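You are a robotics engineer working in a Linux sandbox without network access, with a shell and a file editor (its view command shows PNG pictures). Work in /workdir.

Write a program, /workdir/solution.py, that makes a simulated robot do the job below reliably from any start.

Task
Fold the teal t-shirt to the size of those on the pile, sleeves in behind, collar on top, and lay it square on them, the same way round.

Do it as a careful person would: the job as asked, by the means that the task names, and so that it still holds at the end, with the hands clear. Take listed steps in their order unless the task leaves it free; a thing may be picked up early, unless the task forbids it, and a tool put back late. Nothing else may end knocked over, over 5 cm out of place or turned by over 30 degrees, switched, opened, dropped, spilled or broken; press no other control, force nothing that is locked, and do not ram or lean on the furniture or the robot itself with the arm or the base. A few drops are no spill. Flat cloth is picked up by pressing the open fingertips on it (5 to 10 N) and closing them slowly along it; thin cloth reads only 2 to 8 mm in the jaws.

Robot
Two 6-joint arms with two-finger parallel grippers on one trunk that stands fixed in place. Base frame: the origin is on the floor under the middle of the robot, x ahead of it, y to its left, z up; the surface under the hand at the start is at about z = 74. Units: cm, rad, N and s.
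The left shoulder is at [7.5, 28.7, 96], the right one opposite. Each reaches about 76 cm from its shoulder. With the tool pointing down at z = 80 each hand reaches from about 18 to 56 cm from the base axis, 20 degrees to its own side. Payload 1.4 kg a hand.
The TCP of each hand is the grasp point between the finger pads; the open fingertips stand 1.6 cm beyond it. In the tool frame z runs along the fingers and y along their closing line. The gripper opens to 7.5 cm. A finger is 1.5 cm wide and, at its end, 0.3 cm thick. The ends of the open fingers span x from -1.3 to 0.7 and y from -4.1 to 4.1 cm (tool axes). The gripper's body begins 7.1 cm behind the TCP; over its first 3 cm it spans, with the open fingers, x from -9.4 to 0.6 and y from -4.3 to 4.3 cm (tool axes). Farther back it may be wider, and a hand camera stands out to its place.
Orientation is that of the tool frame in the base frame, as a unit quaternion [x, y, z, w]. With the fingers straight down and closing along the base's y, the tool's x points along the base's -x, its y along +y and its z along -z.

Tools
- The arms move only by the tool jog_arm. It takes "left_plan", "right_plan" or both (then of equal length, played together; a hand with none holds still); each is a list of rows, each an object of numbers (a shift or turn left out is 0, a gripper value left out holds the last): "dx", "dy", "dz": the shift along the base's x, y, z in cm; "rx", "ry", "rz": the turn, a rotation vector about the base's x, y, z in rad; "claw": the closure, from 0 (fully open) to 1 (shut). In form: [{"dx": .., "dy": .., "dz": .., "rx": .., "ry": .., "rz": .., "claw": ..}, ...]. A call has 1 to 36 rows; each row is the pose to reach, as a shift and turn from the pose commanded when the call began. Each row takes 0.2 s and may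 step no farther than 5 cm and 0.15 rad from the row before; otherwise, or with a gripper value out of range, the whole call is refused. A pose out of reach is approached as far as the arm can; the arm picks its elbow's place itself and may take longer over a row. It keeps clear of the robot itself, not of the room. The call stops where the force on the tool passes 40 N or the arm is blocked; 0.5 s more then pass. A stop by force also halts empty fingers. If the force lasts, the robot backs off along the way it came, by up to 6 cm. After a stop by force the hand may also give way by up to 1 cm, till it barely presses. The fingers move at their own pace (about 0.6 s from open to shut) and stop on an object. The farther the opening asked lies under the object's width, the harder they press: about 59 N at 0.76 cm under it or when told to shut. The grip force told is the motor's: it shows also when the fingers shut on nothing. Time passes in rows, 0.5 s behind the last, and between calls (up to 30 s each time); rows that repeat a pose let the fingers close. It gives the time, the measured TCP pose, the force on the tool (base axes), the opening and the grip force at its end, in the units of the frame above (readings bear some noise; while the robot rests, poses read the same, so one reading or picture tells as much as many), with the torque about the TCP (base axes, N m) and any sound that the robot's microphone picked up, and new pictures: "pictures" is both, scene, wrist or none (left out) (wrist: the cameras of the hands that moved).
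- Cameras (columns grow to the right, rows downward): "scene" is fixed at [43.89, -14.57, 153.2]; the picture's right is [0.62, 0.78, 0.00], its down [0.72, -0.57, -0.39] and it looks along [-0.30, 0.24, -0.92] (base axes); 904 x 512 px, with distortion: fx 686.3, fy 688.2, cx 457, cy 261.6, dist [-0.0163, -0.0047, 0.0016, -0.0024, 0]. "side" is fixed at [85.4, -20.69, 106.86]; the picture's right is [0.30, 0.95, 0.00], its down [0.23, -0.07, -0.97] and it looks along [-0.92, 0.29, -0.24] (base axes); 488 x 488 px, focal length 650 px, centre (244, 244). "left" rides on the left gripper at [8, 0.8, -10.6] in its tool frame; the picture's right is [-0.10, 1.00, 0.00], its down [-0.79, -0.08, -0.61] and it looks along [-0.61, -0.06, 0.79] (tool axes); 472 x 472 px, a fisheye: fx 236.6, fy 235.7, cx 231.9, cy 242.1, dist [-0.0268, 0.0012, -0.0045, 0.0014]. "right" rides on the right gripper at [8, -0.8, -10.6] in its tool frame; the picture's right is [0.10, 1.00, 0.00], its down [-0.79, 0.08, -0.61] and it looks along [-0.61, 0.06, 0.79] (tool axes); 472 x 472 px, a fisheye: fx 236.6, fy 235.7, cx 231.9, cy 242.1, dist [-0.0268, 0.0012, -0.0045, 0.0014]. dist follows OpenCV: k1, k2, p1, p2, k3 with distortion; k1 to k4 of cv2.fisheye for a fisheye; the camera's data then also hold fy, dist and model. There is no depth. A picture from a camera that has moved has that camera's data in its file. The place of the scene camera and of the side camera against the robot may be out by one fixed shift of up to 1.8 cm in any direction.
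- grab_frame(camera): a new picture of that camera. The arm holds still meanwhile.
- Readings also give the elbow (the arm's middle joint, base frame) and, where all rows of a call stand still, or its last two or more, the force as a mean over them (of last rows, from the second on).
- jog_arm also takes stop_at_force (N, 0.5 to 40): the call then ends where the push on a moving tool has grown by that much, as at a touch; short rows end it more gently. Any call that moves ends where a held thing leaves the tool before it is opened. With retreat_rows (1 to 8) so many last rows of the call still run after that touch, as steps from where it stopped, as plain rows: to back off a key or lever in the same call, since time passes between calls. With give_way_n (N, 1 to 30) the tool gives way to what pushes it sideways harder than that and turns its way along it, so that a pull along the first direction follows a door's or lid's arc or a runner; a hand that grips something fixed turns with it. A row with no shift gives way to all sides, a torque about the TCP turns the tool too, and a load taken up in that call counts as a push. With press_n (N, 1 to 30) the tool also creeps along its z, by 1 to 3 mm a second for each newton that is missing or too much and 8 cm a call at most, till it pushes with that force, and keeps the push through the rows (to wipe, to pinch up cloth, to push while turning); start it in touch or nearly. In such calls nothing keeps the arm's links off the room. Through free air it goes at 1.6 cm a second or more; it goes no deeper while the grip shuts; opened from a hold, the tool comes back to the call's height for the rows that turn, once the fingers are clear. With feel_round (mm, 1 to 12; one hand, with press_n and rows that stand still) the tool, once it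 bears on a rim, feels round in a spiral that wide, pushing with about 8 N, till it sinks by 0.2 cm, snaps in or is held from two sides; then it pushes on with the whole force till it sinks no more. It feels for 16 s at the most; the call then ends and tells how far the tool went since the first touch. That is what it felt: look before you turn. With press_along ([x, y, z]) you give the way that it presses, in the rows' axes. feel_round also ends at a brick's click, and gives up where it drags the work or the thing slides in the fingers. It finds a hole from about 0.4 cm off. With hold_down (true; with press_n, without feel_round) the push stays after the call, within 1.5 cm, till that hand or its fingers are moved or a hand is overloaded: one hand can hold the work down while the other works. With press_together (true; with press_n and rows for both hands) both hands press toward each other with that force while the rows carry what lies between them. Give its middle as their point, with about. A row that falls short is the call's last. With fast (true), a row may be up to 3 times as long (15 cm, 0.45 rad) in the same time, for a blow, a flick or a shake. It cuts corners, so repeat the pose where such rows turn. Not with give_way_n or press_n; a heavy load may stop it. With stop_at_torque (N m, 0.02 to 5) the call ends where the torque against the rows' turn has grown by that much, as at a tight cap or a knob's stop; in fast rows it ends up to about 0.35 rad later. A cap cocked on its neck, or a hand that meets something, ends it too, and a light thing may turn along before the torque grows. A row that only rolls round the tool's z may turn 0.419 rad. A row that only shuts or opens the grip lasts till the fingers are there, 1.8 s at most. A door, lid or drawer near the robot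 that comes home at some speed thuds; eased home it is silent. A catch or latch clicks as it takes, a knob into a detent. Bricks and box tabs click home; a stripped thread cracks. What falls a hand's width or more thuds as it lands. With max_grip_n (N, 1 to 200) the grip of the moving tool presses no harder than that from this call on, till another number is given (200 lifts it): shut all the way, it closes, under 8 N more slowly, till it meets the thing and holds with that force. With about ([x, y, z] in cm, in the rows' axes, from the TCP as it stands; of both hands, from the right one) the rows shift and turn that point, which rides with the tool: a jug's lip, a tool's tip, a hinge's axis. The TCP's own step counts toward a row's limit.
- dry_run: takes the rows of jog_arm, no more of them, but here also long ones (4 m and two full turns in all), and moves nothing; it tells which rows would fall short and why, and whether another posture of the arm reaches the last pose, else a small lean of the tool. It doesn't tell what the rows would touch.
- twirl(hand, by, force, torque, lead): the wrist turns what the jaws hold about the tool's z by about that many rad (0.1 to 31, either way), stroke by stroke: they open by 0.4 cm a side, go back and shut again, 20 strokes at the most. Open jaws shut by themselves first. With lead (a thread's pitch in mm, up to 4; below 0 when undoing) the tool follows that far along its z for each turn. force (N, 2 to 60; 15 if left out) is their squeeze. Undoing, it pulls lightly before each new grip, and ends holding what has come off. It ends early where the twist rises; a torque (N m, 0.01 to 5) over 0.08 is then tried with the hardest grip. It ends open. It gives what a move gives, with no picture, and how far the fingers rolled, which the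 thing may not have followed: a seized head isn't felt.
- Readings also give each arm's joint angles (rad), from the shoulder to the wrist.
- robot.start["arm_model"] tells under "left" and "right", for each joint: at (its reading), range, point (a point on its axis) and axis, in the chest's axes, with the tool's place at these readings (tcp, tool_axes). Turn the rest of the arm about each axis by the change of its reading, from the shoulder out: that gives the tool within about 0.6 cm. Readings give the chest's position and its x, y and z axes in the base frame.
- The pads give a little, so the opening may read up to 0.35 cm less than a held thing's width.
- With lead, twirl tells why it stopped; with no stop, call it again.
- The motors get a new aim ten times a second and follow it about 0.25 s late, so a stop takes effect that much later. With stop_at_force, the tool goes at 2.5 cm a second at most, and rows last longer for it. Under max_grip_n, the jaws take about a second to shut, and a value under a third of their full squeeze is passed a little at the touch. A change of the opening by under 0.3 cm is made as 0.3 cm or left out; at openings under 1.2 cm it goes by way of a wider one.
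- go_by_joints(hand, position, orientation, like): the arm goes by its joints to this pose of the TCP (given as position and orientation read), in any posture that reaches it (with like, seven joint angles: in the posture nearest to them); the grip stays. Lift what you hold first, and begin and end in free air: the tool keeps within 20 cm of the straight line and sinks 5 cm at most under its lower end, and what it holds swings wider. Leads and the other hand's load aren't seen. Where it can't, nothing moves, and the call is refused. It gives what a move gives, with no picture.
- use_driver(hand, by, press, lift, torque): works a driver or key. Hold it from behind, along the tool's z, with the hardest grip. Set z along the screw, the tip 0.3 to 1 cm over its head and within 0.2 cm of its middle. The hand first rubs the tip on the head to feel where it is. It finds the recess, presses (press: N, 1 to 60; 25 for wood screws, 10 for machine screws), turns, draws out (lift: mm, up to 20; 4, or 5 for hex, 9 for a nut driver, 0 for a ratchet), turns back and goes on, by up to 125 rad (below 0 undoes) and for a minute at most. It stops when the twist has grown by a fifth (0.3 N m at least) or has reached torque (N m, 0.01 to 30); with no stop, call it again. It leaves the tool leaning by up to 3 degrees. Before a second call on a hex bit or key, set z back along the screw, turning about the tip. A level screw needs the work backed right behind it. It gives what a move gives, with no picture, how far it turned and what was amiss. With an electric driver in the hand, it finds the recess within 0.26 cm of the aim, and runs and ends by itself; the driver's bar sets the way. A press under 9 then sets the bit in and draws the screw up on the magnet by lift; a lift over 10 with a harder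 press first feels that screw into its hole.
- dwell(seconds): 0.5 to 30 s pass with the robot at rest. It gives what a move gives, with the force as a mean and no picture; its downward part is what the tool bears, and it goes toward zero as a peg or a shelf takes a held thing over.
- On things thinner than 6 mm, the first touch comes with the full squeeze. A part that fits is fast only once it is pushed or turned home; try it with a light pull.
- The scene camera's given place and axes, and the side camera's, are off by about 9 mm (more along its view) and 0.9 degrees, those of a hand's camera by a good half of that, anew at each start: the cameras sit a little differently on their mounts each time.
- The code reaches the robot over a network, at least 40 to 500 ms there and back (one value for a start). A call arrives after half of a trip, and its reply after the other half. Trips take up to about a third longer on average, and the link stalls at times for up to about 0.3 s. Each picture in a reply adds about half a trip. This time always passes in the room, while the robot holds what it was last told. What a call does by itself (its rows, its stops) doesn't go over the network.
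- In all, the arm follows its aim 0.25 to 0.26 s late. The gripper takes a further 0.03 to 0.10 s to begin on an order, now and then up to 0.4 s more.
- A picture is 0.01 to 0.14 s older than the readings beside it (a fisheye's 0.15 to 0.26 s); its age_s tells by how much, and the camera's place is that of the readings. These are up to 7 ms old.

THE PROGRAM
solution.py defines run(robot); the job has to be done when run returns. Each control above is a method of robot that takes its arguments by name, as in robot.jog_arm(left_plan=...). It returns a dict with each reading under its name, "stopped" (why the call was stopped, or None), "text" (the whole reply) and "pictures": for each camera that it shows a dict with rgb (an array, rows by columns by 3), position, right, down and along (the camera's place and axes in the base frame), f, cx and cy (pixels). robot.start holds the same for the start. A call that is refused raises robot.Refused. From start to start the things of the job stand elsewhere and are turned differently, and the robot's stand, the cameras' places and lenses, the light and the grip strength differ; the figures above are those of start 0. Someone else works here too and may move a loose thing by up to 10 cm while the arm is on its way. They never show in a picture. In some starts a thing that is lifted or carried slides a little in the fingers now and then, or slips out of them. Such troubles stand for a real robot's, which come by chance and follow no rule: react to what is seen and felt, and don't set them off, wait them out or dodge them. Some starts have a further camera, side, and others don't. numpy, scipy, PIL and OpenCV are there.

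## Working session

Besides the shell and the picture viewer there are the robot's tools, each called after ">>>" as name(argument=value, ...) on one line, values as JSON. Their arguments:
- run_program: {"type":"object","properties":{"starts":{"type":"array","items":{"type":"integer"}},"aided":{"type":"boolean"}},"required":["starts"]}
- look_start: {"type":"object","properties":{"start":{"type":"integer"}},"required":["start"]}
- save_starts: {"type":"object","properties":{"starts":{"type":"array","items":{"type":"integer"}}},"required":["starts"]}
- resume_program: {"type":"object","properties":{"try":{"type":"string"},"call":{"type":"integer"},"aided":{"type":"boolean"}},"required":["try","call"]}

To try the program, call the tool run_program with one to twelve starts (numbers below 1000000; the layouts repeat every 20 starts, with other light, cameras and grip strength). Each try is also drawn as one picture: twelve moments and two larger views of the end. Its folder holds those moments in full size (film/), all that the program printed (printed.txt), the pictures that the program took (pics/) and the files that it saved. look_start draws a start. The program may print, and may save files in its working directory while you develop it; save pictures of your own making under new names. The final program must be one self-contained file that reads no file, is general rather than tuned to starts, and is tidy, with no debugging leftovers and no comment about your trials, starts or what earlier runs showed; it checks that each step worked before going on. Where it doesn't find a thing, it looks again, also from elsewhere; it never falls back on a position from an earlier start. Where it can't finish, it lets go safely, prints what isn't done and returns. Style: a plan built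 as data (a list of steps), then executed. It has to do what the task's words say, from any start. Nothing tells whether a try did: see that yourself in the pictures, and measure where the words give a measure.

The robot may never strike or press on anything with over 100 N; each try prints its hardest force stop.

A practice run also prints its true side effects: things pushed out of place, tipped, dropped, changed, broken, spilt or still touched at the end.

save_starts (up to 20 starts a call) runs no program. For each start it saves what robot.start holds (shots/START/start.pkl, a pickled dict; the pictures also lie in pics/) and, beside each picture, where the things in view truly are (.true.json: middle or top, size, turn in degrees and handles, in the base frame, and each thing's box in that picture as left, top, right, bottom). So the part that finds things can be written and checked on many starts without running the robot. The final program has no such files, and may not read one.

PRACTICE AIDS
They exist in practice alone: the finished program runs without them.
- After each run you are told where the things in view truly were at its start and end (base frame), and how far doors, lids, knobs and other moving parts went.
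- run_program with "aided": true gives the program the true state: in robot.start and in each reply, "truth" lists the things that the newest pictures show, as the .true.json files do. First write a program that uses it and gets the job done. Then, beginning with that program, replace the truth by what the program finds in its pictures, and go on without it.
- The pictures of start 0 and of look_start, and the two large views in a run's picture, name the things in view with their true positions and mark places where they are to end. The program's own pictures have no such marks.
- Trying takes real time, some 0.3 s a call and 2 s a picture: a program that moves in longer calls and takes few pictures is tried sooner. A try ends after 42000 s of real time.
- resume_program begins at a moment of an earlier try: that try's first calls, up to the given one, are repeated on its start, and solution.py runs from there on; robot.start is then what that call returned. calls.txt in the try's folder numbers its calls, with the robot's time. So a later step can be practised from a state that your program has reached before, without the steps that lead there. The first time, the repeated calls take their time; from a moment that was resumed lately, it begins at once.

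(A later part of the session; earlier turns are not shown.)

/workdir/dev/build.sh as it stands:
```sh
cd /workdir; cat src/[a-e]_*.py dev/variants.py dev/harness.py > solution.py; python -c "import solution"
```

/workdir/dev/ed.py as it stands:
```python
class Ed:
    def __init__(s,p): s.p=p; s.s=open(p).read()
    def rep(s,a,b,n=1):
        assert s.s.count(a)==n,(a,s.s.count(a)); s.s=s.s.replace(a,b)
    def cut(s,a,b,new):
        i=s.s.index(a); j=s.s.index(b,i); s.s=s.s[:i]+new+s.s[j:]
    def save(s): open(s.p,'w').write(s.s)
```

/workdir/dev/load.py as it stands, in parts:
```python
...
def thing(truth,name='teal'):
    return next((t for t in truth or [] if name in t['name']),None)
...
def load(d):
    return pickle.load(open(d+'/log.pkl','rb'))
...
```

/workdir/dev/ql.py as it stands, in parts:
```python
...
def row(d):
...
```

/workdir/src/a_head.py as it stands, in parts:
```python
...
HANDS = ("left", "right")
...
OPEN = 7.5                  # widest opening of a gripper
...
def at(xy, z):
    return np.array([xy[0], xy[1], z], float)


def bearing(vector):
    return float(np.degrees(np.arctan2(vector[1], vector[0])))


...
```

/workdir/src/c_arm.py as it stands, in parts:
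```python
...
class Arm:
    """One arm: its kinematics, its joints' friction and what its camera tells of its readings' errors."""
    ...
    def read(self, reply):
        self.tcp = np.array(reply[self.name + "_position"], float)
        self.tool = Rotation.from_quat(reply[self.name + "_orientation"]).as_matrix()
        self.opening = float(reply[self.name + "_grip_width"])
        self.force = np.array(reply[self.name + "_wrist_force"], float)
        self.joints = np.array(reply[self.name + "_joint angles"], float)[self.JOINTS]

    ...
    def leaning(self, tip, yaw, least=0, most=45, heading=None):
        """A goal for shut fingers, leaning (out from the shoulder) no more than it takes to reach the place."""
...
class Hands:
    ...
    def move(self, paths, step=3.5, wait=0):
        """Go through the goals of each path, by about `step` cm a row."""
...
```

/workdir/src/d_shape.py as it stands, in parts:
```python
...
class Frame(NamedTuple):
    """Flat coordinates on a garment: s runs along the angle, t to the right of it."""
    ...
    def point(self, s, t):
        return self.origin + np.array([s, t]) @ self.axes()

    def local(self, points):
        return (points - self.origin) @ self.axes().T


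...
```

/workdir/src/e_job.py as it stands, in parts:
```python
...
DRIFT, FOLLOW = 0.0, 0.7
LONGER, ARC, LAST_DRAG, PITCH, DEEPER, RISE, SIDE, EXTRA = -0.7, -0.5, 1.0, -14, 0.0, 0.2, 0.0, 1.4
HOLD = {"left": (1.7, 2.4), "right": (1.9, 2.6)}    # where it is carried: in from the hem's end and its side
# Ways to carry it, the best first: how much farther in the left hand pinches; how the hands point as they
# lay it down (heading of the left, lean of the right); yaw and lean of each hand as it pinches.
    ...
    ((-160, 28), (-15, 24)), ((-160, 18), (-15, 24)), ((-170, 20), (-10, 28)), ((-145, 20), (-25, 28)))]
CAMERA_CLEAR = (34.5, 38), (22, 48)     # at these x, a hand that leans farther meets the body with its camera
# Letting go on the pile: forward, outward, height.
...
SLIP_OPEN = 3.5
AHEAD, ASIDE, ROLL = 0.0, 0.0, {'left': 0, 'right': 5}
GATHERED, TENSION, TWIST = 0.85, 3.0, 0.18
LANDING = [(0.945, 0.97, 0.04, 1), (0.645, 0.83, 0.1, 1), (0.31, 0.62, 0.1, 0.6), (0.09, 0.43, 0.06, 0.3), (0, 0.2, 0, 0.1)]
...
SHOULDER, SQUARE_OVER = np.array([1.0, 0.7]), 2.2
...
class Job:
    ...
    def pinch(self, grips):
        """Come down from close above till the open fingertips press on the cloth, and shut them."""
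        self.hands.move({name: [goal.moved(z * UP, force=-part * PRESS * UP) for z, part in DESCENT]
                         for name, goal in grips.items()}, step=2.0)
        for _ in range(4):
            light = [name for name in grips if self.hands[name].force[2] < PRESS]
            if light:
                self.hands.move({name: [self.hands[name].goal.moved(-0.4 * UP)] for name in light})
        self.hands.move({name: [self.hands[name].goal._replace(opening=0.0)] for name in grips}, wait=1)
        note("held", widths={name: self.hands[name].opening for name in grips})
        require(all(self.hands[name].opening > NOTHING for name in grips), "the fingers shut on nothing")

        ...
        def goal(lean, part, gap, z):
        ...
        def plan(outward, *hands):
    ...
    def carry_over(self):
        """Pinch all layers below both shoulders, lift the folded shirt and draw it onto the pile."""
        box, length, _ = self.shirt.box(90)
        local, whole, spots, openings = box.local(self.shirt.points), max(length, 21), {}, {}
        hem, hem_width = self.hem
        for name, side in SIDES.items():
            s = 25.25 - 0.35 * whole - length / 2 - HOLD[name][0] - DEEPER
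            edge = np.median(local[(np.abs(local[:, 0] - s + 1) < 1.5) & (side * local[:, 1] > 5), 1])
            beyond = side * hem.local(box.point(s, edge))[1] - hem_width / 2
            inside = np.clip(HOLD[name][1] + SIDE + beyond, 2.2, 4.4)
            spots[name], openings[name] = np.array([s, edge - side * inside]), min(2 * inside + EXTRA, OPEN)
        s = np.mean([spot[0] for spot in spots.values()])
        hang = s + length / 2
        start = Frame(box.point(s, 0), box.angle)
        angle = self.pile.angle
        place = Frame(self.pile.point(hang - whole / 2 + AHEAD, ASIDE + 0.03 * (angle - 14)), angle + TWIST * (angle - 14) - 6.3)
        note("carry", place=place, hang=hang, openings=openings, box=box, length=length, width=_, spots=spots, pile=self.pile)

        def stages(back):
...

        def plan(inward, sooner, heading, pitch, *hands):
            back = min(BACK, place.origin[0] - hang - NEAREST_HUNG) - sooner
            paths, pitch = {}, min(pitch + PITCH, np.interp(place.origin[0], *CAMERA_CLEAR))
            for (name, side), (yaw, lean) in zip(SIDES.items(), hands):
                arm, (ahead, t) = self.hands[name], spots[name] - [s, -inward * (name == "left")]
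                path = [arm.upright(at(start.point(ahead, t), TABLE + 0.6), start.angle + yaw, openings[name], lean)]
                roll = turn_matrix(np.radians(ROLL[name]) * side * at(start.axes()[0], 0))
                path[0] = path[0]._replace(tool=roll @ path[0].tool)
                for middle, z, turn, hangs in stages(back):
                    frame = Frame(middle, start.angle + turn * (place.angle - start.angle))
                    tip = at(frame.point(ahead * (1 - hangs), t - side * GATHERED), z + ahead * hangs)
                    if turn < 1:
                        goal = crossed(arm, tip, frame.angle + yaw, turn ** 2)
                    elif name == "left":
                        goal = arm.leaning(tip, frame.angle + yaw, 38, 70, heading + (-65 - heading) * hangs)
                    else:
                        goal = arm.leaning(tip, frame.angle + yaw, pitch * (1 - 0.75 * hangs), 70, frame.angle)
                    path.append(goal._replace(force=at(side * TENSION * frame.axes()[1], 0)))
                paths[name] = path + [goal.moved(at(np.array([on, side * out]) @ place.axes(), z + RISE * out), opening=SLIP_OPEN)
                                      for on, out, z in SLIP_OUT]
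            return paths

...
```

```bash
cd /workdir; python dev/p18.py 029 030 031 032 033 034 035 036 2>&1 | cut -c1-220; python - <<'E'
import pickle,numpy as np
np.set_printoptions(precision=1,suppress=True,linewidth=200)
R,names=pickle.load(open('/tmp/p18.pkl','rb')); X=R[(R[:,2]==0)]
X=X[np.argsort(X[:,3])]
for r in X[X[:,3]<1.95]: print(int(r[0]),int(r[1]),' '.join('%5.1f'%v for v in r[3:]),'DROP'*int(r[16]>4))
E
```

```text
['run', 'n', 'hand', 'hemIn', 'topIn', 'down', 'open', 'z', 'roll', 'F', 'yaw', 'dOut', 'dS', 'zShut', 'slipz', 'w', 'drop', 'flap']
left 94 
 [  1.8   1.8   1.8   6.9   0.5   1.1  11.9 -19.9  -1.   -0.    0.5  -0.6   7.4   0.5   4.7] 
 [0.8 0.6 0.6 0.6 0.2 2.2 2.6 2.7 0.3 0.3 0.1 0.3 2.8 4.8 0.4]
  drop [  29 4480] [ -0.3   1.4   3.1   6.2   0.5   3.8  13.4 -19.2  -1.2   0.3   0.6  -0.5   4.5   8.1   4.5]
  drop [  29 4553] [ -0.8   0.4   2.    6.2   0.1   3.6   8.1 -19.   -0.8   0.6   0.4  -0.8   4.2  10.2   4.2]
  drop [  30 4692] [  0.9   1.    2.8   6.4   0.6   6.9  21.8 -19.2  -0.2  -0.3   0.5  -1.3   3.7  14.7   4.9]
  drop [  30 4741] [  1.5   1.3   1.3   6.1   0.6   6.8  21.8 -19.4  -1.    0.1   0.4  -0.3   4.3  15.3   5.2]
  drop [  30 4764] [  1.1   1.4   1.6   7.4   0.6   6.6  13.2 -19.8  -0.8   0.3   0.4  -1.    4.8  14.1   5.3]
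  drop [  31 5067] [  1.    1.4   1.7   7.5   0.4  -3.    7.9 -19.6  -1.    0.4   0.3  -0.4   4.6  11.9   4.3]
  drop [  32 5127] [  1.2   1.7   1.9   6.2   0.5   0.   10.8 -19.2  -1.2   0.2   0.4  -0.2   5.1  15.9   4.5]
  drop [  32 5268] [  0.2   1.2   1.    6.2   0.4   0.   10.5 -19.2  -1.    0.2   0.4  -0.4   4.3  14.9   5. ]
  drop [  36 6399] [  1.9   2.    2.6   6.7   0.6   0.6  12.9 -18.9  -0.9   0.3   0.7  -0.6   5.9  15.8   4.2]
  drop [  36 6448] [  1.5   1.9   1.    4.7   0.3  -0.    8.6 -19.3  -0.3   0.1   0.4  -1.3   8.   18.4   5.6]
  corr w {'hemIn': 0.6, 'topIn': 0.7, 'down': 0.2, 'open': 0.5, 'z': -0.1, 'roll': -0.4, 'F': -0.3, 'yaw': -0.2, 'dOut': 0.0, 'dS': -0.0, 'zShut': -0.1, 'slipz': -0.1, 'w': 1.0, 'drop': -0.4, 'flap': -0.0}
right 94 
 [ 1.6  2.3  1.4  6.5  0.7  4.8  9.4 15.2 -1.5  0.4  0.8  0.3  9.1  0.3  5. ] 
 [1.2 0.7 0.5 1.2 0.2 1.  1.2 1.8 0.5 0.3 0.2 0.3 2.1 1.  1. ]
  corr w {'hemIn': 0.3, 'topIn': 0.5, 'down': -0.1, 'open': 0.3, 'z': 0.0, 'roll': 0.2, 'F': -0.0, 'yaw': -0.0, 'dOut': 0.0, 'dS': -0.1, 'zShut': -0.1, 'slipz': -0.3, 'w': 1.0, 'drop': -0.1, 'flap': 0.1}
29 4553  -0.8   0.4   2.0   6.2   0.1   3.6   8.1 -19.0  -0.8   0.6   0.4  -0.8   4.2  10.2   4.2 DROP
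29 4480  -0.3   1.4   3.1   6.2   0.5   3.8  13.4 -19.2  -1.2   0.3   0.6  -0.5   4.5   8.1   4.5 DROP
30 4647  -0.2   0.8   1.0   6.5   0.1   3.9  11.0 -19.5  -0.8   0.8   0.3  -0.5   5.8  -4.2   5.3 
30 4856   0.0   0.9   1.6   6.2   0.6   6.7  16.9 -19.6  -1.4  -0.2   0.6  -1.2   4.6   0.8   5.1 
29 4403   0.1   1.2   2.5   6.2   0.3   3.6   8.0 -19.0  -0.9   0.5   0.7  -0.4   5.9  -0.3   4.4 
32 5268   0.2   1.2   1.0   6.2   0.4   0.0  10.5 -19.2  -1.0   0.2   0.4  -0.4   4.3  14.9   5.0 DROP
31 5043   0.2   1.1   1.5   6.9   0.3  -0.2   8.5 -18.8  -1.0   0.5   0.5  -0.1   8.1   0.6   5.1 
29 4509   0.5   1.9   2.6   6.2   0.5   4.3  12.6 -19.5  -0.6  -0.3   0.7  -1.1   6.3  -1.0   4.4 
32 5336   0.5   0.9   1.5   6.2   0.6   0.3  12.4 -18.9  -1.0  -0.4   0.7  -1.0   6.9  -1.7   4.6 
29 4562   0.6   0.9   1.5   6.2   0.4   3.8  10.8 -19.3  -1.2  -0.3   0.6  -0.5   4.7  -0.9   5.0 
29 4445   0.6   0.6   1.1   6.1   0.5   3.0  17.8 -19.6  -1.4  -0.3   0.5  -1.0   4.6  -0.6   5.4 
33 5387   0.8   1.7   1.9   7.2   0.3  -0.1  10.7 -19.4  -0.8   0.5   0.5  -0.7   6.6  -5.3   5.2 
29 4611   0.9   1.4   2.1   6.2   0.4   3.9   8.9 -19.0  -0.9   0.5   0.4  -0.6   6.5  -0.0   4.4 
30 4692   0.9   1.0   2.8   6.4   0.6   6.9  21.8 -19.2  -0.2  -0.3   0.5  -1.3   3.7  14.7   4.9 DROP
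29 4635   1.0   0.9   0.6   6.2   0.6   4.1  13.7 -19.5  -1.1  -0.5   0.7  -0.6   4.7  -3.3   5.1 
31 5067   1.0   1.4   1.7   7.5   0.4  -3.0   7.9 -19.6  -1.0   0.4   0.3  -0.4   4.6  11.9   4.3 DROP
29 4432   1.0   1.3   2.2   6.2   0.4   3.3  11.3 -19.6  -1.1  -0.0   0.4   0.2   5.7  -2.6   4.2 
34 5814   1.0   1.5   1.3   7.2   0.4   0.0  11.5 -20.9  -0.9  -0.2   0.4  -0.5   6.9  -2.0   4.1 
30 4764   1.1   1.4   1.6   7.4   0.6   6.6  13.2 -19.8  -0.8   0.3   0.4  -1.0   4.8  14.1   5.3 DROP
33 5367   1.1   2.3   0.7   7.2   0.2  -0.1   9.5 -19.9  -1.0  -0.2   0.3  -0.4   5.2  -0.7   5.7 
32 5127   1.2   1.7   1.9   6.2   0.5   0.0  10.8 -19.2  -1.2   0.2   0.4  -0.2   5.1  15.9   4.5 DROP
31 4929   1.2   1.4   3.2   6.2   0.7   0.6  12.9 -19.4  -1.1  -0.6   0.8  -1.0   6.1  -0.1   4.3 
36 6472   1.4   1.6   2.7   5.0   0.7   0.5  12.7 -19.0  -0.7  -0.4   0.8  -0.7   4.6  -1.1   4.5 
30 4720   1.4   0.9   1.5   6.2   0.4   3.4  13.6 -19.6  -1.5  -0.1   0.5  -0.3   4.9  -0.7   4.3 
36 6448   1.5   1.9   1.0   4.7   0.3  -0.0   8.6 -19.3  -0.3   0.1   0.4  -1.3   8.0  18.4   5.6 DROP
30 4741   1.5   1.3   1.3   6.1   0.6   6.8  21.8 -19.4  -1.0   0.1   0.4  -0.3   4.3  15.3   5.2 DROP
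36 6401   1.5   2.1   1.5   6.6   0.5   1.1  13.7 -19.9  -0.9   0.0   0.6  -0.8   7.0  -2.2   4.7 
30 4663   1.6   2.3   1.6   7.5   0.4   7.5  12.1 -19.7  -0.9   0.4   0.2  -0.2   5.9  -1.3   4.3 
33 5517   1.6   2.9   2.1   7.5   0.4  -0.2  11.0 -19.3  -1.1   0.4   0.4  -0.8   8.8  -1.1   4.2 
32 5200   1.6   1.3   2.1   6.2   0.7   0.2  11.7 -19.4  -1.1   0.4   0.6  -0.4   6.9  -1.3   4.0 
31 4906   1.7   1.0   1.2   7.5   0.7  -2.6  14.1 -19.3  -0.9  -0.2   0.6  -0.7   4.4  -0.5   5.0 
31 5092   1.7   1.1   2.3   6.3   0.4   0.6  11.8 -19.2  -0.7  -0.2   0.5  -0.7   7.3  -0.9   4.2 
36 6334   1.7   1.7   2.4   7.0   0.6   0.1  11.9 -20.4  -1.3  -0.3   0.7  -0.5   7.2  -1.5   4.4 
33 5549   1.7   2.0   2.7   7.5   0.5   0.4  13.4 -19.3  -1.1   0.4   0.5  -1.2  14.8  -1.0   5.0 
30 4877   1.8   1.3   1.6   6.2   0.6   3.7  14.4 -19.8  -1.1  -0.4   0.6  -0.4   6.5  -0.9   4.2 
29 4598   1.8   1.1   1.5   6.2   0.3   3.6  13.2 -19.2  -1.1   0.5   0.6  -0.5   5.7  -0.6   4.5 
33 5436   1.8   1.4   1.9   7.5   0.4   0.2  10.9 -19.0  -1.1   0.3   0.5  -1.5   6.4  -1.5   4.4 
31 4973   1.9   1.2   2.1   6.6   0.5  -0.3  10.9 -20.2  -2.2   0.2   0.6  -1.1   6.5   0.4   4.5 
35 6237   1.9   2.1   0.7   7.5   0.4   0.2  13.3 -19.2  -1.4  -0.2   0.6  -0.8   7.8  -0.7   5.6 
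31 4951   1.9   1.7   2.6   7.5   0.4  -1.5   9.5 -19.6  -0.4  -0.0   0.4  -0.5   7.7  -0.7   4.3 
32 5290   1.9   1.4   2.7   6.9   0.5   0.3  10.8 -19.5  -0.9   0.1   0.5  -0.6   8.0  -0.6   4.6 
29 4526   1.9   1.3   1.7   6.2   0.5   4.4  11.5 -19.6  -0.9  -0.1   0.7  -0.8   6.6   0.3   4.2 
35 6000   1.9   2.5   2.0   7.5   0.3  -0.1   8.2 -19.2  -0.8  -0.3   0.5  -0.6   7.5  -1.3   4.7 
34 5729   1.9   2.2   2.1   7.5   0.4   0.7  11.2 -19.5  -0.9  -0.2   0.5  -0.9  10.1  -0.3   4.9 
31 5039   1.9   2.3   2.6   6.2   0.9  -2.2  15.4 -19.2  -0.8  -0.5   0.9  -0.5   6.3  -1.8   4.5 
36 6399   1.9   2.0   2.6   6.7   0.6   0.6  12.9 -18.9  -0.9   0.3   0.7  -0.6   5.9  15.8   4.2 DROP
36 6378   1.9   2.1   1.8   6.3   0.6   0.7  14.1 -19.6  -1.0  -0.2   0.8  -0.4   7.2  -2.7   4.6 
```

```bash
cd /workdir; cat > dev/hg.py <<'E'
exec(open('dev/load.py').read())
exec(open('dev/ql.py').read().split("if __name__")[0].split('\n',1)[1])
# hg.py RUNS: how the packet hangs (leg 1), against the outcome
R=[]
for run in sys.argv[1:]:
  for d in sorted(glob.glob(f'runs/{run}_*')):
    L=load(d); I=[i for i,e in enumerate(L) if e['kind']=='jog_arm' and e['reply'].get('pictures') and 'carry_over' in e['where']]
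    if len(I)<6: continue
    c=next(e for e in L if e.get('tag')=='carry'); P=Frame(*c['place']); r=L[I[1]]['reply']; t=thing(r['truth'])
    if not t: continue
    tips=np.array([np.array(r[h+'_position'])+1.6*Rotation.from_quat(r[h+'_orientation']).as_matrix()[:,2] for h in HANDS]); m=tips.mean(0)
    F=Frame(m[:2],P.angle); loc=lambda p: np.c_[F.local(np.array(p).reshape(-1,3)[:,:2]),np.array(p).reshape(-1,3)[:,2]-m[2]]
    C=loc(t['corners']); S=((1,-1),(1,1),(-1,1),(-1,-1)); C=np.array([C[np.argmax(C[:,:2]@s)] for s in S])
    n,q,x=row(d)
    print(n,'NL',C[3],'NR',C[2],'c',loc(t['centre'])[0],'dzTips %.1f'%(tips[0,2]-tips[1,2]),'| rough %.1f shear %.1f turn %.1f LR %.1f'%(q['rough'],q['shear'],q['turn'],q['LR']))
E
python dev/hg.py 035 036
```

```text
6000 NL [-8.  -7.4 -9.9] NR [-7.4 11.5 -4.4] c [-2.8  0.5 -2.7] dzTips 1.0 | rough 4.5 shear 4.8 turn 2.6 LR -1.5
6021 NL [-8.6 -6.4 -8.7] NR [-6.2 13.1 -5.5] c [-3.2  1.4 -2.5] dzTips -0.5 | rough 8.6 shear 3.8 turn -2.0 LR -3.2
6042 NL [-7.7 -6.  -8.1] NR [-7.8 11.4 -2.7] c [-2.6  0.8 -1.9] dzTips 0.3 | rough 5.0 shear 1.4 turn -3.5 LR -1.8
6064 NL [ -9.1  -5.  -10.8] NR [-6.6 12.5 -3.3] c [-2.3  1.5 -3.1] dzTips 2.0 | rough 2.8 shear -0.3 turn -1.0 LR 1.9
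6085 NL [-9.5 -3.4 -9. ] NR [-4.8 13.8 -2.9] c [-3.2  2.4 -1.8] dzTips -0.2 | rough 3.4 shear 2.5 turn 1.0 LR -1.3
6106 NL [-8.6 -6.7 -7.6] NR [-8.3 10.6 -2.7] c [-2.5  0.5 -2.3] dzTips 0.3 | rough 4.7 shear -1.2 turn -1.5 LR -3.5
6128 NL [-5.3 -7.4 -6.1] NR [-5.4 12.  -6. ] c [-2.   0.3 -3.5] dzTips 1.4 | rough 11.0 shear 12.2 turn 3.4 LR -1.7
6149 NL [-10.   -5.8  -7.1] NR [-8.  12.3 -1.4] c [-3.6  1.2 -1.2] dzTips -0.6 | rough 3.4 shear 3.3 turn 2.6 LR 0.4
6170 NL [-8.9 -5.8 -9.5] NR [-6.4 11.8 -4.3] c [-2.9  1.1 -2.1] dzTips 0.1 | rough 3.2 shear -0.7 turn -3.1 LR 0.1
6192 NL [-7.5 -7.  -7.5] NR [-6.  13.  -2.5] c [-2.7  1.3 -2.5] dzTips 0.4 | rough 4.9 shear 4.0 turn 1.0 LR -1.9
6215 NL [-9.1 -5.6 -8.4] NR [-7.1 12.1 -4.2] c [-3.8  1.5 -2. ] dzTips -0.3 | rough 2.9 shear 2.5 turn 0.8 LR -2.1
6237 NL [ -8.1  -6.  -10.1] NR [-6.7 11.8 -5.6] c [-2.5  0.8 -3.4] dzTips 1.8 | rough 5.3 shear 2.2 turn 0.1 LR -1.6
6243 NL [-6.3 -8.4 -8.7] NR [-6.9 10.  -7.4] c [-1.6 -0.1 -3.8] dzTips 2.9 | rough 7.5 shear 4.3 turn 2.0 LR -3.1
6267 NL [-8.4 -6.  -9.7] NR [-6.  11.4 -2.9] c [-1.6  1.2 -3.1] dzTips 1.9 | rough 3.9 shear 0.8 turn 1.7 LR 1.1
6291 NL [-8.2 -7.9 -8. ] NR [-7.5 10.9 -6.6] c [-2.7  0.1 -3. ] dzTips 0.9 | rough 4.4 shear 4.4 turn 0.7 LR -2.4
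6313 NL [-8.6 -6.6 -8.1] NR [-8.  11.4 -3.5] c [-1.7  0.9 -2.4] dzTips 1.6 | rough 1.9 shear 3.1 turn 4.9 LR -1.0
6334 NL [-5.8 -6.5 -9.9] NR [-6.2 11.2 -4.3] c [-1.4  0.8 -3.5] dzTips 2.3 | rough 8.0 shear 6.2 turn 2.9 LR -1.8
6356 NL [-6.5 -7.9 -8.6] NR [-6.  10.9 -3.9] c [-2.3 -0.1 -2.9] dzTips 1.1 | rough 10.7 shear 1.3 turn -10.3 LR -2.7
6378 NL [-7.9 -6.1 -8.2] NR [-6.4 11.4 -3. ] c [-2.   0.8 -2.4] dzTips 0.8 | rough 5.9 shear 4.6 turn -0.7 LR -1.4
6399 NL [-8.3 -2.5 -6.6] NR [-7.8 11.7 -2.6] c [-2.6  2.  -4.3] dzTips 0.4 | rough 12.0 shear 2.6 turn -0.5 LR -3.3
6401 NL [-6.1 -6.7 -5.3] NR [-6.3 12.8 -5.4] c [-2.8  1.6 -2.6] dzTips 0.0 | rough 3.8 shear 3.2 turn 1.9 LR -1.0
6422 NL [-7.3 -7.1 -9.5] NR [-6.5 11.9 -5.5] c [-2.4  0.8 -3.2] dzTips 0.4 | rough 5.3 shear -2.1 turn -5.8 LR -1.2
6448 NL [-4.1 -6.3 -6.2] NR [-7.3 13.5 -3.2] c [-2.1  2.9 -5. ] dzTips 1.6 | rough 13.6 shear -2.8 turn -2.0 LR -2.8
6472 NL [-5.6 -8.4 -6.7] NR [-6.8 12.5 -6.1] c [-2.1  1.  -3.7] dzTips -0.2 | rough 2.8 shear 1.2 turn -1.9 LR -0.7
```

```bash
cd /workdir; cat > /tmp/t1.py <<'E'
exec(open('dev/load.py').read())
start=pickle.load(open('shots/4/start.pkl','rb')); arm=Arm('left',start)
for d in sorted(glob.glob('runs/036_*')):
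    L=load(d); c=next(e for e in L if e.get('tag')=='carry'); P=Frame(*c['place']); ch=[e for e in L if e.get('tag')=='chosen' and 'carry' in e['where']][0]['choice']
    arm.errors=[e for e in L if e['kind']=='view' and e['name']=='left'][-1]['errors']
    tip=at(P.point(0,-6),80.8); out=[]
    for rel in (-50,-65,-80,-95,-110):
        try:
            g=arm.leaning(tip,P.angle-160,10,70,P.angle+rel); out.append(int(round(np.degrees(np.arccos(-g.tool[2,2])))))
        except OutOfReach: out.append(None)
    print(d[-4:],tip,'ang %.0f'%P.angle,'dist %.0f'%np.linalg.norm((tip-arm.points[0])[:2]),'bearing %.0f'%bearing(tip-arm.points[0]),out,ch)
E
python /tmp/t1.py
```

```text
6243 [ 51.  -16.7  80.8] ang 27 dist 65 bearing -46 [35, 35, 35, 35, 40] [0, 0, -38, 48, [-160, 28], [-15, 24]]
6267 [ 35.7 -25.2  80.8] ang -8 dist 63 bearing -62 [30, 25, 30, 35, 40] [0, 0, -38, 48, [-160, 28], [-15, 24]]
6291 [ 46.5 -19.3  80.8] ang 19 dist 64 bearing -51 [35, 35, 35, 35, 40] [0, 0, -38, 48, [-160, 28], [-15, 24]]
6313 [ 44.4 -20.4  80.8] ang 17 dist 63 bearing -53 [30, 30, 30, 30, 35] [0, 0, -38, 48, [-160, 28], [-15, 24]]
6334 [ 41.4 -22.8  80.8] ang 17 dist 64 bearing -56 [35, 35, 30, 35, 35] [0, 2.5, -38, 48, [-160, 28], [-15, 24]]
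6356 [ 39.5 -21.2  80.8] ang -3 dist 61 bearing -57 [25, 25, 25, 30, 40] [0, 0, -38, 48, [-160, 28], [-15, 24]]
6378 [ 42.2 -21.8  80.8] ang 9 dist 63 bearing -55 [35, 30, 30, 35, 40] [0, 0, -38, 48, [-160, 28], [-15, 24]]
6399 [ 42.9 -21.5  80.8] ang 14 dist 63 bearing -54 [35, 35, 35, 35, 40] [0, 0, -38, 48, [-160, 28], [-15, 24]]
6401 [ 39.1 -21.1  80.8] ang -2 dist 61 bearing -57 [25, 25, 25, 30, 40] [0, 0, -38, 48, [-160, 28], [-15, 24]]
6422 [ 43.8 -20.7  80.8] ang 3 dist 63 bearing -53 [30, 30, 30, 35, 45] [0, 0, -38, 48, [-160, 28], [-15, 24]]
6448 [ 42.7 -21.5  80.8] ang 3 dist 63 bearing -55 [30, 30, 30, 35, 40] [0, 0, -38, 48, [-160, 28], [-15, 24]]
6472 [ 42.1 -21.7  80.8] ang 3 dist 63 bearing -55 [30, 30, 30, 35, 45] [0, 0, -38, 48, [-160, 28], [-15, 24]]
```

```bash
cd /workdir; mkdir -p old/src036; cp src/* old/src036/; python - <<'E'
exec(open('dev/ed.py').read()); e=Ed('src/e_job.py')
e.rep("LONGER, ARC, LAST_DRAG, PITCH, DEEPER, RISE, SIDE, EXTRA = -0.7, -0.5, 1.0, -14, 0.0, 0.2, 0.0, 1.4",
      "LONGER, ARC, LAST_DRAG, PITCH, DEEPER, RISE, SIDE, EXTRA = -1.1, -0.5, 1.0, 34, 0.0, 0.3, -0.15, 1.2\nLEFT_HEAD, LEFT_LEAN, HUNG_PITCH, RIGHT_IN, RIGHT_EXTRA = -80, 35, 0.25, 0.0, 0.8")
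e.cut("# Ways to carry it, the best first","CAMERA_CLEAR =",'''# Ways to carry it, the best first: how much farther in the left hand pinches; how much sooner it is let down;
# how far the hands keep from the best way of pointing (0 to 1); yaw and lean of each hand as it pinches.
CARRY_WAYS = [(*change, safe, *hands) for change in ((0, 0), (0, 2.5), (1.2, 0)) for safe in (0, 0.5, 1) for hands in (
    ((-160, 28), (-15, 24)), ((-160, 18), (-15, 24)), ((-170, 20), (-10, 28)), ((-145, 20), (-25, 28)))]
''')
e.rep("inside = np.clip(HOLD[name][1] + SIDE + beyond, 2.2, 4.4)","inside = np.clip(HOLD[name][1] + (SIDE if side < 0 else RIGHT_IN) + beyond, 2.2 if side < 0 else 1.9, 4.4)")
e.rep("min(2 * inside + EXTRA, OPEN)","min(2 * inside + (EXTRA if side < 0 else RIGHT_EXTRA), OPEN)")
e.rep("def plan(inward, sooner, heading, pitch, *hands):","def plan(inward, sooner, safe, *hands):")
e.rep("            paths, pitch = {}, min(pitch + PITCH, np.interp(place.origin[0], *CAMERA_CLEAR))\n",
"""            paths, pitch = {}, min(PITCH, np.interp(place.origin[0], *CAMERA_CLEAR))
            heading, least, share = np.array([LEFT_HEAD, LEFT_LEAN, HUNG_PITCH]) * (1 - safe) + safe * np.array([-58, 38, 0.25])
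""")
e.rep("goal = arm.leaning(tip, frame.angle + yaw, 38, 70, heading + (-65 - heading) * hangs)",
      "goal = arm.leaning(tip, frame.angle + yaw, least + (38 - least) * hangs, 70, frame.angle + heading + min(-75 - heading, 0) * hangs)")
e.rep("pitch * (1 - 0.75 * hangs)","pitch * (1 - (1 - share) * hangs)")
e.rep("AHEAD, ASIDE, ROLL = 0.0, 0.0,","AHEAD, ASIDE, ROLL = 0.4, 0.0,")
e.rep("GATHERED, TENSION, TWIST = 0.85, 3.0, 0.18","GATHERED, TENSION, TWIST = 0.8, 2.4, 0.18")
e.rep("""        self.hands.move({name: [self.hands[name].goal._replace(opening=0.0)] for name in grips}, wait=1)
""","""        self.hands.move({name: [self.hands[name].goal._replace(opening=0.0)] for name in grips}, wait=4)
""")
e.save()
E
cat > dev/variants.py <<'E'
V = dict(film=('carry_over',), SQUARE_OVER=9)
RANGES = dict(LEFT_HEAD=(-108, -52), LEFT_LEAN=(24, 42), HUNG_PITCH=(0.2, 0.9), RIGHT_IN=(-0.8, 0.1), TENSION=(1.8, 3.2))
def variant(number):
    """Latin hypercube over the twelve consecutive blocks of a batch."""
    k = number // 20; rng = np.random.default_rng(k // 12)
    best = min((np.array([rng.permutation(12) for _ in RANGES]) for _ in range(400)), key=lambda P: np.abs(np.corrcoef(P) - np.eye(len(P))).max())
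    return {name: round(float(lo + (hi - lo) * (best[i, k % 12] + 0.5) / 12), 2) for i, (name, (lo, hi)) in enumerate(RANGES.items())}
E
sh dev/build.sh; cat dev/fake.py | head -50; python dev/fake.py 6484 1500 | tail -30
```

```text
# kinematic stand-in: canned flat shapes, no physics; only to catch coding errors
import sys,pickle,os,copy; sys.path.insert(0,'/workdir'); import numpy as np, cv2
import solution as S; sys.path.insert(0,'/workdir/dev'); import cm
from scipy.spatial.transform import Rotation
num=int(sys.argv[1]); start=pickle.load(open(f'/workdir/shots/4/start.pkl','rb'))
d=f'/tmp/fake_start{num}'; os.makedirs(d,exist_ok=True); os.chdir(d); open('log.txt','w')
def poly(P): return np.int32([[(x+20)*4,(y+100)*4] for x,y in P])
F=S.Frame(np.array([35.,-14]),90); PF=S.Frame(np.array([28.,-32]),10)
def fr(P,F=F): return [F.point(*p) for p in P]
STATES=[[(33.5,19),(42,18),(47,16.5),(44.5,5),(49,2),(51,7),(56.5,7),(52,-5),(44,-15),(36,-22),(32,-22),(30.5,-19)],
 fr([(-1.5,-5.2),(0,0),(-1.5,5.2),(2.1,13.4),(8,26),(15.5,21.5),(16,16.7),(41.1,16.5),(41.1,-9),(0.7,-9.3)]),
 fr([(-1.5,-5.2),(0,0),(-1.5,5.2),(0.7,9.4),(41.1,9),(41.1,-9),(0.7,-9.3)]),
 fr([(25,-5.2),(23.5,0),(25,5.2),(23,9.4),(3,9),(3,-9),(23,-9.3)]),
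 fr([(0,-9),(0,9),(21,9),(23,5),(22,0),(23,-5),(21,-9)],PF),
 fr([(0,-9),(0,9),(21,9),(23,5),(22,0),(23,-5),(21,-9)],S.Frame(PF.point(2,1),4)),
 fr([(0,-9),(0,9),(21,9),(23,5),(22,0),(23,-5),(21,-9)],PF)]
class Fake:
    class Refused(Exception): pass
    def __init__(s):
        s.start=copy.deepcopy(start); s.arms={h:S.Arm(h,start) for h in S.HANDS}; s.t=0; s.state=0
        s.cmd={h:(a.tcp,a.tool) for h,a in s.arms.items()}
        s.cam={h:start['pictures'][h] for h in S.HANDS}
        s.rel={h:((np.array(c['position'])-s.cmd[h][0])@s.cmd[h][1],np.array([c[n] for n in('right','down','along')])@s.cmd[h][1]) for h,c in s.cam.items()}
        s.start['pictures']={h:s.pic(h) for h in S.HANDS}
    def pic(s,h):
        a=s.arms[h]; c=dict(s.cam[h]); c['position']=a.tcp+a.tool@s.rel[h][0]; c['right'],c['down'],c['along']=s.rel[h][1]@a.tool.T
        m=np.zeros((800,600,3),np.uint8); m[:]=(120,70,30); m[160:640,160:480]=(200,180,150)
        cv2.fillPoly(m,[poly(fr([(0,-9),(0,9),(21.5,9),(21.5,-9)],PF))],(230,175,30)); cv2.circle(m,tuple(map(int,poly([PF.point(8,0)])[0])),15,(240,130,70),-1)
        cv2.fillPoly(m,[poly(STATES[min(s.state,6)])],(40,140,125))
        if s.state==3: cv2.circle(m,tuple(map(int,poly([F.point(12.5+3*(s.t<70),0)])[0])),14,(240,130,70),-1)
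        v=S.View.__new__(S.View); v.focal=np.array([c['f'],c['fy']]); v.centre=np.array([c['cx'],c['cy']]); v.dist=np.array(c['dist']); v.axes=np.array([c['right'],c['down'],c['along']])
        r=v.rays(np.stack(np.meshgrid(np.arange(472.),np.arange(472.)),-1)); k=(75-c['position'][2])/np.minimum(r[...,2],-1e-3)
        c['rgb']=cv2.remap(m,np.float32((c['position'][0]+k*r[...,0]+20)*4),np.float32((c['position'][1]+k*r[...,1]+100)*4),1); return c
    def reply(s):
        r=dict(truth=[],time_s=round(s.t,1),stopped=None,text='',pictures={})
        for h,a in s.arms.items():
            r.update({h+'_position':a.tcp.round(2).tolist(),h+'_orientation':Rotation.from_matrix(a.tool).as_quat(),h+'_grip_width':a.opening,h+'_joint angles':np.insert(a.joints,2,0),h+'_wrist_force':[0,0,9],h+'_grasp_force':0})
        return r
    def grab_frame(s,camera): s.t+=0.3; r=s.reply(); r['pictures']={camera:s.pic(camera)} if camera in S.HANDS else {}; return r
    def dwell(s,seconds): return s.reply()
    def dry_run(s,**kw): return dict(text='')
    def jog_arm(s,**kw):
        opened=False; Q={h:[a.joints] for h,a in s.arms.items()}
        for h,a in s.arms.items():
            if h+'_plan' not in kw: continue
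            assert 1<=len(kw[h+'_plan'])<=36
            p0,R0=s.cmd[h]; lp,lR=p0,R0
            for row in kw[h+'_plan']:
                p=p0+[row['dx'],row['dy'],row['dz']]; R=S.turn_matrix([row['rx'],row['ry'],row['rz']])@R0
                assert np.linalg.norm(p-lp)<=5 and np.linalg.norm(S.turn_vector(R@lR.T))<=0.15; lp,lR=p,R
The shirt lies folded on the pile.
, 'right': [0.43, -1.15, 0.03]}
55 jog_arm carry_over/handle/move/jog t=96.2 real=8 stop=None | l n=8 p=[36.83, -20.61, 88.26] F=[0, 0, 9] w=0.3 g=0 | r n=8 p=[37.15, -36.04, 88.99] F=[0, 0, 9] w=0.3 g=0
  # miss {'left': [0.45, 1.35, -0.84], 'right': [0.55, -1.35, 0.15]}
56 jog_arm carry_over/handle/move/jog t=98.0 real=8 stop=None | l n=5 p=[43.92, -20.24, 81.57] F=[0, 0, 9] w=0.3 g=0 | r n=5 p=[43.95, -36.09, 82.76] F=[0, 0, 9] w=0.3 g=0
  # miss {'left': [0.54, 1.47, -0.94], 'right': [0.72, -1.54, 0.39]}
57 jog_arm carry_over/handle/let_go/move/jog t=99.6 real=8 stop=None | l n=4 p=[43.45, -21.72, 82.33] F=[0, 0, 9] w=3.5 g=0 | r n=4 p=[44.07, -34.79, 82.79] F=[0, 0, 9] w=3.5 g=0
  # miss {'left': [0.05, -0.07, -0.17], 'right': [0.84, -0.16, 0.43]}
58 jog_arm carry_over/handle/let_go/move/jog t=101.6 real=8 stop=None | l n=6 p=[44.79, -17.42, 93.15] F=[0, 0, 9] w=3.5 g=0 | r n=6 p=[45.01, -39.32, 92.9] F=[0, 0, 9] w=3.5 g=0
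  # miss {'left': [0.29, -0.34, 0.31], 'right': [0.49, -0.15, 0.2]}
59 jog_arm check_on_pile/look_on_pile/look_at_shirt/survey/move/jog t=106.8 real=8 stop=None | l n=22 p=[33.0, 36.11, 94.6] F=[0, 0, 9] w=7.5 g=0 | r n=22 p=[32.84, -30.05, 101.59] F=[0, 0, 9] w=7.5 g=0
  # miss {'left': [0.04, 0.01, -0.0], 'right': [0.26, -0.0, 0.02]}
60 grab_frame check_on_pile/look_on_pile/look_at_shirt/survey/view t=107.1 real=8 stop=None
  # placed {'beneath': [[1.01, 0.01], -2.0], 'overhang': [[0.26, -0.98], [-1.86, -0.89]], 'ways': [[2.5, -0.27], [1.72, 1.55]]}
```

>>> run_program(starts=[6480,6504,6525,6546,6569,6590,6615,6637,6651,6674,6696,6719], aided=true)

```text
start 6480: the program ran to its end; ended at 163 s after 73 calls; force stops 0; side effects: none; picture: runs/037_start6480/film.png
truly, at the start (base frame, cm): teal t-shirt middle [39.4, 2.7, 75.2], its own corners (two of the hem, then the upper outer ends) [[42.2, 21.0, 75.1], [38.6, 17.2, 74.2], [52.2, 10.7, 74.9], [43.3, -6.2, 74.6]], the middle of its top edge [45.2, -14.0, 74.2], 47% lying open; folded yellow t-shirt middle [45.3, -38.8, 77.1], turned -102.0 degrees; folded white t-shirt middle [45.1, -38.8, 75.0], turned -104.0 degrees
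truly, at the end (base frame, cm): teal t-shirt middle [45.0, -37.1, 79.5], its own corners (two of the hem, then the upper outer ends) [[53.0, -32.7, 79.0], [49.7, -41.6, 79.2], [48.5, -36.0, 78.8], [46.4, -38.4, 79.6]], the middle of its top edge [56.4, -39.9, 78.5], 30% lying open; folded yellow t-shirt middle [45.2, -37.3, 77.1], turned -102.0 degrees; folded white t-shirt middle [44.9, -37.5, 75.0], turned -106.0 degrees; wooden cruet stand middle [73.6, -34.0, 75.3], turned 90.0 degrees
The shirt lies folded on the pile.

start 6504: the program ran to its end; ended at 151 s after 80 calls; force stops 0; side effects: none; picture: runs/037_start6504/film.png
truly, at the start (base frame, cm): teal t-shirt middle [39.6, -1.8, 75.2], its own corners (two of the hem, then the upper outer ends) [[47.1, 15.1, 75.1], [42.6, 12.4, 74.2], [54.1, 2.6, 74.8], [41.0, -11.5, 74.6]], the middle of its top edge [40.8, -19.5, 74.2], 47% lying open; folded yellow t-shirt middle [38.6, -40.8, 77.1], turned -78.0 degrees; folded white t-shirt middle [38.5, -39.9, 75.0], turned -80.0 degrees
truly, at the end (base frame, cm): teal t-shirt middle [38.1, -40.4, 79.5], its own corners (two of the hem, then the upper outer ends) [[43.9, -34.3, 79.0], [43.6, -43.9, 79.0], [42.6, -37.2, 78.7], [40.6, -40.1, 79.7]], the middle of its top edge [49.6, -38.7, 78.3], 30% lying open; folded yellow t-shirt middle [39.0, -39.9, 77.1], turned -81.0 degrees; folded white t-shirt middle [39.0, -39.3, 75.0], turned -81.0 degrees
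The shirt lies folded on the pile.

start 6525: the program ran to its end; ended at 105 s after 56 calls; force stops 0; side effects: none; picture: runs/037_start6525/film.png
truly, at the start (base frame, cm): teal t-shirt middle [36.2, 10.5, 75.2], its own corners (two of the hem, then the upper outer ends) [[44.6, 27.1, 75.1], [39.9, 24.5, 74.2], [50.9, 14.2, 74.8], [37.2, 0.8, 74.6]], the middle of its top edge [36.6, -7.2, 74.2], 47% lying open; folded yellow t-shirt middle [36.0, -27.9, 77.1], turned -92.0 degrees; folded white t-shirt middle [35.9, -27.8, 75.0], turned -95.0 degrees
truly, at the end (base frame, cm): teal t-shirt middle [34.6, -27.4, 79.7], its own corners (two of the hem, then the upper outer ends) [[40.2, -23.7, 79.0], [40.3, -31.2, 79.1], [39.3, -23.5, 79.4], [37.1, -29.1, 79.4]], the middle of its top edge [46.3, -28.6, 78.3], 29% lying open; folded yellow t-shirt middle [36.0, -27.9, 77.1], turned -92.0 degrees; folded white t-shirt middle [35.9, -27.8, 75.0], turned -95.0 degrees
The shirt lies folded on the pile.

start 6546: the program ran to its end; ended at 157 s after 72 calls; force stops 0; side effects: none; picture: runs/037_start6546/film.png
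truly, at the start (base frame, cm): teal t-shirt middle [33.9, -9.5, 75.2], its own corners (two of the hem, then the upper outer ends) [[41.1, 7.6, 75.1], [36.7, 4.7, 74.2], [48.3, -4.8, 74.8], [35.5, -19.1, 74.6]], the middle of its top edge [35.5, -27.2, 74.2], 47% lying open; folded yellow t-shirt middle [44.9, -46.7, 77.1], turned -95.0 degrees; folded white t-shirt middle [44.7, -46.8, 75.0], turned -98.0 degrees
truly, at the end (base frame, cm): teal t-shirt middle [44.0, -45.7, 79.4], its own corners (two of the hem, then the upper outer ends) [[51.2, -41.1, 79.2], [49.1, -51.0, 79.0], [47.9, -43.4, 78.7], [46.1, -46.0, 79.3]], the middle of its top edge [55.6, -48.2, 78.3], 31% lying open; folded yellow t-shirt middle [45.2, -45.6, 77.1], turned -98.0 degrees; folded white t-shirt middle [44.9, -46.2, 75.0], turned -99.0 degrees; wooden cruet stand middle [73.6, -44.0, 75.3], turned 90.0 degrees
The shirt lies folded on the pile.

start 6569: the program ran to its end; ended at 157 s after 73 calls; force stops 0; side effects: none; picture: runs/037_start6569/film.png
truly, at the start (base frame, cm): teal t-shirt middle [42.6, 7.1, 75.2], its own corners (two of the hem, then the upper outer ends) [[46.1, 25.3, 75.1], [42.3, 21.6, 74.2], [55.7, 14.7, 74.8], [46.2, -2.0, 74.6]], the middle of its top edge [47.8, -9.8, 74.2], 47% lying open; folded yellow t-shirt middle [47.8, -35.4, 77.1], turned -77.0 degrees; folded white t-shirt middle [47.7, -34.5, 75.0], turned -79.0 degrees
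truly, at the end (base frame, cm): teal t-shirt middle [46.5, -34.4, 79.5], its own corners (two of the hem, then the upper outer ends) [[50.8, -26.3, 79.0], [51.6, -34.6, 79.2], [50.7, -30.3, 78.8], [47.5, -34.0, 79.2]], the middle of its top edge [57.9, -31.9, 78.8], 31% lying open; folded yellow t-shirt middle [47.1, -33.8, 77.1], turned -76.0 degrees; folded white t-shirt middle [47.1, -33.2, 75.0], turned -78.0 degrees; wooden cruet stand middle [73.6, -29.0, 75.3], turned 90.0 degrees
The shirt lies folded on the pile.

start 6590: the program ran to its end; ended at 168 s after 73 calls; force stops 0; side effects: none; picture: runs/037_start6590/film.png
truly, at the start (base frame, cm): teal t-shirt middle [33.3, 0.1, 75.2], its own corners (two of the hem, then the upper outer ends) [[39.2, 17.7, 75.1], [34.9, 14.5, 74.2], [47.3, 5.9, 74.8], [35.7, -9.4, 74.6]], the middle of its top edge [36.2, -17.4, 74.2], 48% lying open; folded yellow t-shirt middle [45.3, -40.6, 77.1], turned -74.0 degrees; folded white t-shirt middle [45.2, -39.9, 75.0], turned -76.0 degrees
truly, at the end (base frame, cm): teal t-shirt middle [44.4, -40.2, 79.4], its own corners (two of the hem, then the upper outer ends) [[48.9, -33.3, 79.1], [51.4, -42.5, 79.1], [46.6, -34.1, 79.8], [46.6, -40.6, 79.4]], the middle of its top edge [56.4, -37.6, 78.3], 31% lying open; folded yellow t-shirt middle [45.1, -39.5, 77.1], turned -71.0 degrees; folded white t-shirt middle [45.1, -39.4, 75.0], turned -72.0 degrees; wooden cruet stand middle [73.6, -39.0, 75.3], turned 90.0 degrees
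The shirt lies folded on the pile.

start 6615: the program ran to its end; ended at 168 s after 72 calls; force stops 0; side effects: none; picture: runs/037_start6615/film.png
truly, at the start (base frame, cm): teal t-shirt middle [37.8, 2.6, 75.2], its own corners (two of the hem, then the upper outer ends) [[47.2, 18.6, 75.1], [42.4, 16.4, 74.2], [52.7, 5.3, 74.9], [38.1, -7.2, 74.6]], the middle of its top edge [37.0, -15.1, 74.2], 47% lying open; folded yellow t-shirt middle [40.2, -36.1, 77.1], turned -91.0 degrees; folded white t-shirt middle [40.0, -36.0, 75.0], turned -94.0 degrees
truly, at the end (base frame, cm): teal t-shirt middle [39.5, -33.7, 79.4], its own corners (two of the hem, then the upper outer ends) [[47.1, -28.8, 79.2], [45.4, -40.2, 79.1], [42.9, -32.3, 78.7], [40.8, -34.4, 79.4]], the middle of its top edge [51.1, -34.8, 78.3], 30% lying open; folded yellow t-shirt middle [40.1, -34.9, 77.1], turned -92.0 degrees; folded white t-shirt middle [40.0, -34.8, 75.0], turned -93.0 degrees
The shirt lies folded on the pile.

start 6637: the program ran to its end; ended at 136 s after 70 calls; force stops 0; side effects: none; picture: runs/037_start6637/film.png
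truly, at the start (base frame, cm): teal t-shirt middle [37.2, -8.7, 75.2], its own corners (two of the hem, then the upper outer ends) [[39.5, 9.7, 75.1], [36.0, 5.8, 74.2], [49.8, -0.3, 74.9], [41.4, -17.5, 74.6]], the middle of its top edge [43.5, -25.3, 74.2], 47% lying open; folded yellow t-shirt middle [40.4, -47.6, 77.1], turned -74.0 degrees; folded white t-shirt middle [40.2, -46.8, 75.0], turned -76.0 degrees
truly, at the end (base frame, cm): teal t-shirt middle [40.0, -46.0, 79.7], its own corners (two of the hem, then the upper outer ends) [[43.9, -42.3, 79.1], [47.0, -49.3, 80.1], [43.4, -47.1, 79.2], [42.2, -46.8, 80.2]], the middle of its top edge [51.9, -43.9, 78.3], 29% lying open; folded yellow t-shirt middle [40.7, -45.6, 77.1], turned -76.0 degrees; folded white t-shirt middle [40.7, -45.2, 75.0], turned -77.0 degrees; wooden cruet stand middle [68.6, -44.0, 75.3], turned 90.0 degrees
The shirt lies folded on the pile.

start 6651: the program ran to its end; ended at 158 s after 73 calls; force stops 0; side effects: none; picture: runs/037_start6651/film.png
truly, at the start (base frame, cm): teal t-shirt middle [36.6, -11.9, 75.2], its own corners (two of the hem, then the upper outer ends) [[40.3, 6.3, 75.1], [36.5, 2.6, 74.2], [49.8, -4.5, 74.9], [40.1, -21.0, 74.6]], the middle of its top edge [41.6, -28.9, 74.2], 47% lying open; folded yellow t-shirt middle [50.4, -49.9, 77.1], turned -87.0 degrees; folded white t-shirt middle [50.5, -49.5, 75.0], turned -89.0 degrees
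truly, at the end (base frame, cm): teal t-shirt middle [49.0, -48.5, 79.5], its own corners (two of the hem, then the upper outer ends) [[54.7, -42.9, 79.1], [54.6, -52.1, 79.0], [53.9, -45.8, 78.7], [50.7, -49.2, 79.2]], the middle of its top edge [61.4, -48.4, 78.3], 32% lying open; folded yellow t-shirt middle [50.2, -48.3, 77.1], turned -89.0 degrees; folded white t-shirt middle [50.5, -48.0, 75.0], turned -89.0 degrees
The shirt lies folded on the pile.

start 6674: the program ran to its end; ended at 135 s after 72 calls; force stops 0; side effects: none; picture: runs/037_start6674/film.png
truly, at the start (base frame, cm): teal t-shirt middle [31.9, 2.0, 75.2], its own corners (two of the hem, then the upper outer ends) [[37.0, 19.8, 75.1], [33.0, 16.5, 74.2], [45.6, 8.4, 74.8], [34.6, -7.4, 74.6]], the middle of its top edge [35.5, -15.3, 74.2], 47% lying open; folded yellow t-shirt middle [42.6, -34.2, 77.1], turned -68.0 degrees; folded white t-shirt middle [42.4, -33.8, 75.0], turned -71.0 degrees
truly, at the end (base frame, cm): teal t-shirt middle [40.3, -32.5, 79.6], its own corners (two of the hem, then the upper outer ends) [[44.5, -26.0, 79.3], [47.6, -36.9, 79.6], [43.7, -28.1, 79.5], [42.8, -31.8, 79.4]], the middle of its top edge [52.0, -28.2, 78.3], 31% lying open; folded yellow t-shirt middle [41.7, -33.2, 77.1], turned -69.0 degrees; folded white t-shirt middle [41.7, -33.2, 75.0], turned -70.0 degrees; wooden cruet stand middle [68.6, -29.0, 75.3], turned 90.0 degrees
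The shirt lies folded on the pile.

start 6696: the program ran to its end; ended at 185 s after 78 calls; force stops 0; side effects: none; picture: runs/037_start6696/film.png
truly, at the start (base frame, cm): teal t-shirt middle [31.4, 3.2, 75.2], its own corners (two of the hem, then the upper outer ends) [[38.2, 20.4, 75.1], [33.8, 17.5, 74.2], [45.7, 8.2, 74.8], [33.2, -6.4, 74.6]], the middle of its top edge [33.4, -14.4, 74.2], 47% lying open; folded yellow t-shirt middle [38.2, -41.2, 77.1], turned -76.0 degrees; folded white t-shirt middle [38.0, -40.3, 75.0], turned -78.0 degrees; bread basket middle [69.0, 34.0, 76.0], turned 90.0 degrees; checked napkin middle [68.9, -0.5, 75.3], its own corners [[83.1, 14.2, 74.0], [57.3, 17.0, 74.0], [58.0, -17.0, 74.0], [74.2, -18.6, 74.0]], 65% lying open
truly, at the end (base frame, cm): teal t-shirt middle [36.4, -41.6, 79.7], its own corners (two of the hem, then the upper outer ends) [[27.4, -46.9, 75.5], [43.0, -43.1, 79.2], [42.4, -45.2, 79.7], [38.5, -39.1, 78.3]], the middle of its top edge [49.3, -39.1, 78.3], 32% lying open; folded yellow t-shirt middle [38.3, -39.9, 77.1], turned -79.0 degrees; folded white t-shirt middle [38.2, -39.4, 75.0], turned -79.0 degrees; bread basket middle [69.0, 34.0, 76.0], turned 90.0 degrees; wooden cruet stand middle [63.6, -34.0, 75.3], turned 90.0 degrees
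Not done: square the shoulders (the shirt's edges are off the pile's).

start 6719: the program ran to its end; ended at 154 s after 76 calls; force stops 0; side effects: none; picture: runs/037_start6719/film.png
truly, at the start (base frame, cm): teal t-shirt middle [36.5, 5.4, 75.2], its own corners (two of the hem, then the upper outer ends) [[45.9, 21.4, 75.1], [41.1, 19.2, 74.2], [51.4, 8.2, 74.8], [36.9, -4.4, 74.6]], the middle of its top edge [35.7, -12.3, 74.2], 47% lying open; folded yellow t-shirt middle [40.2, -39.7, 77.1], turned -112.0 degrees; folded white t-shirt middle [40.0, -38.9, 75.0], turned -114.0 degrees
truly, at the end (base frame, cm): teal t-shirt middle [41.1, -38.3, 79.4], its own corners (two of the hem, then the upper outer ends) [[49.9, -35.6, 79.7], [45.5, -43.5, 79.0], [45.8, -38.3, 78.8], [42.5, -35.8, 79.3]], the middle of its top edge [52.0, -41.8, 78.3], 31% lying open; folded yellow t-shirt middle [41.4, -39.0, 77.1], turned -112.0 degrees; folded white t-shirt middle [41.2, -38.2, 75.0], turned -114.0 degrees; wooden cruet stand middle [68.6, -34.0, 75.3], turned 90.0 degrees
Not done: square the shoulders (the shirt has not the pile's size).
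```

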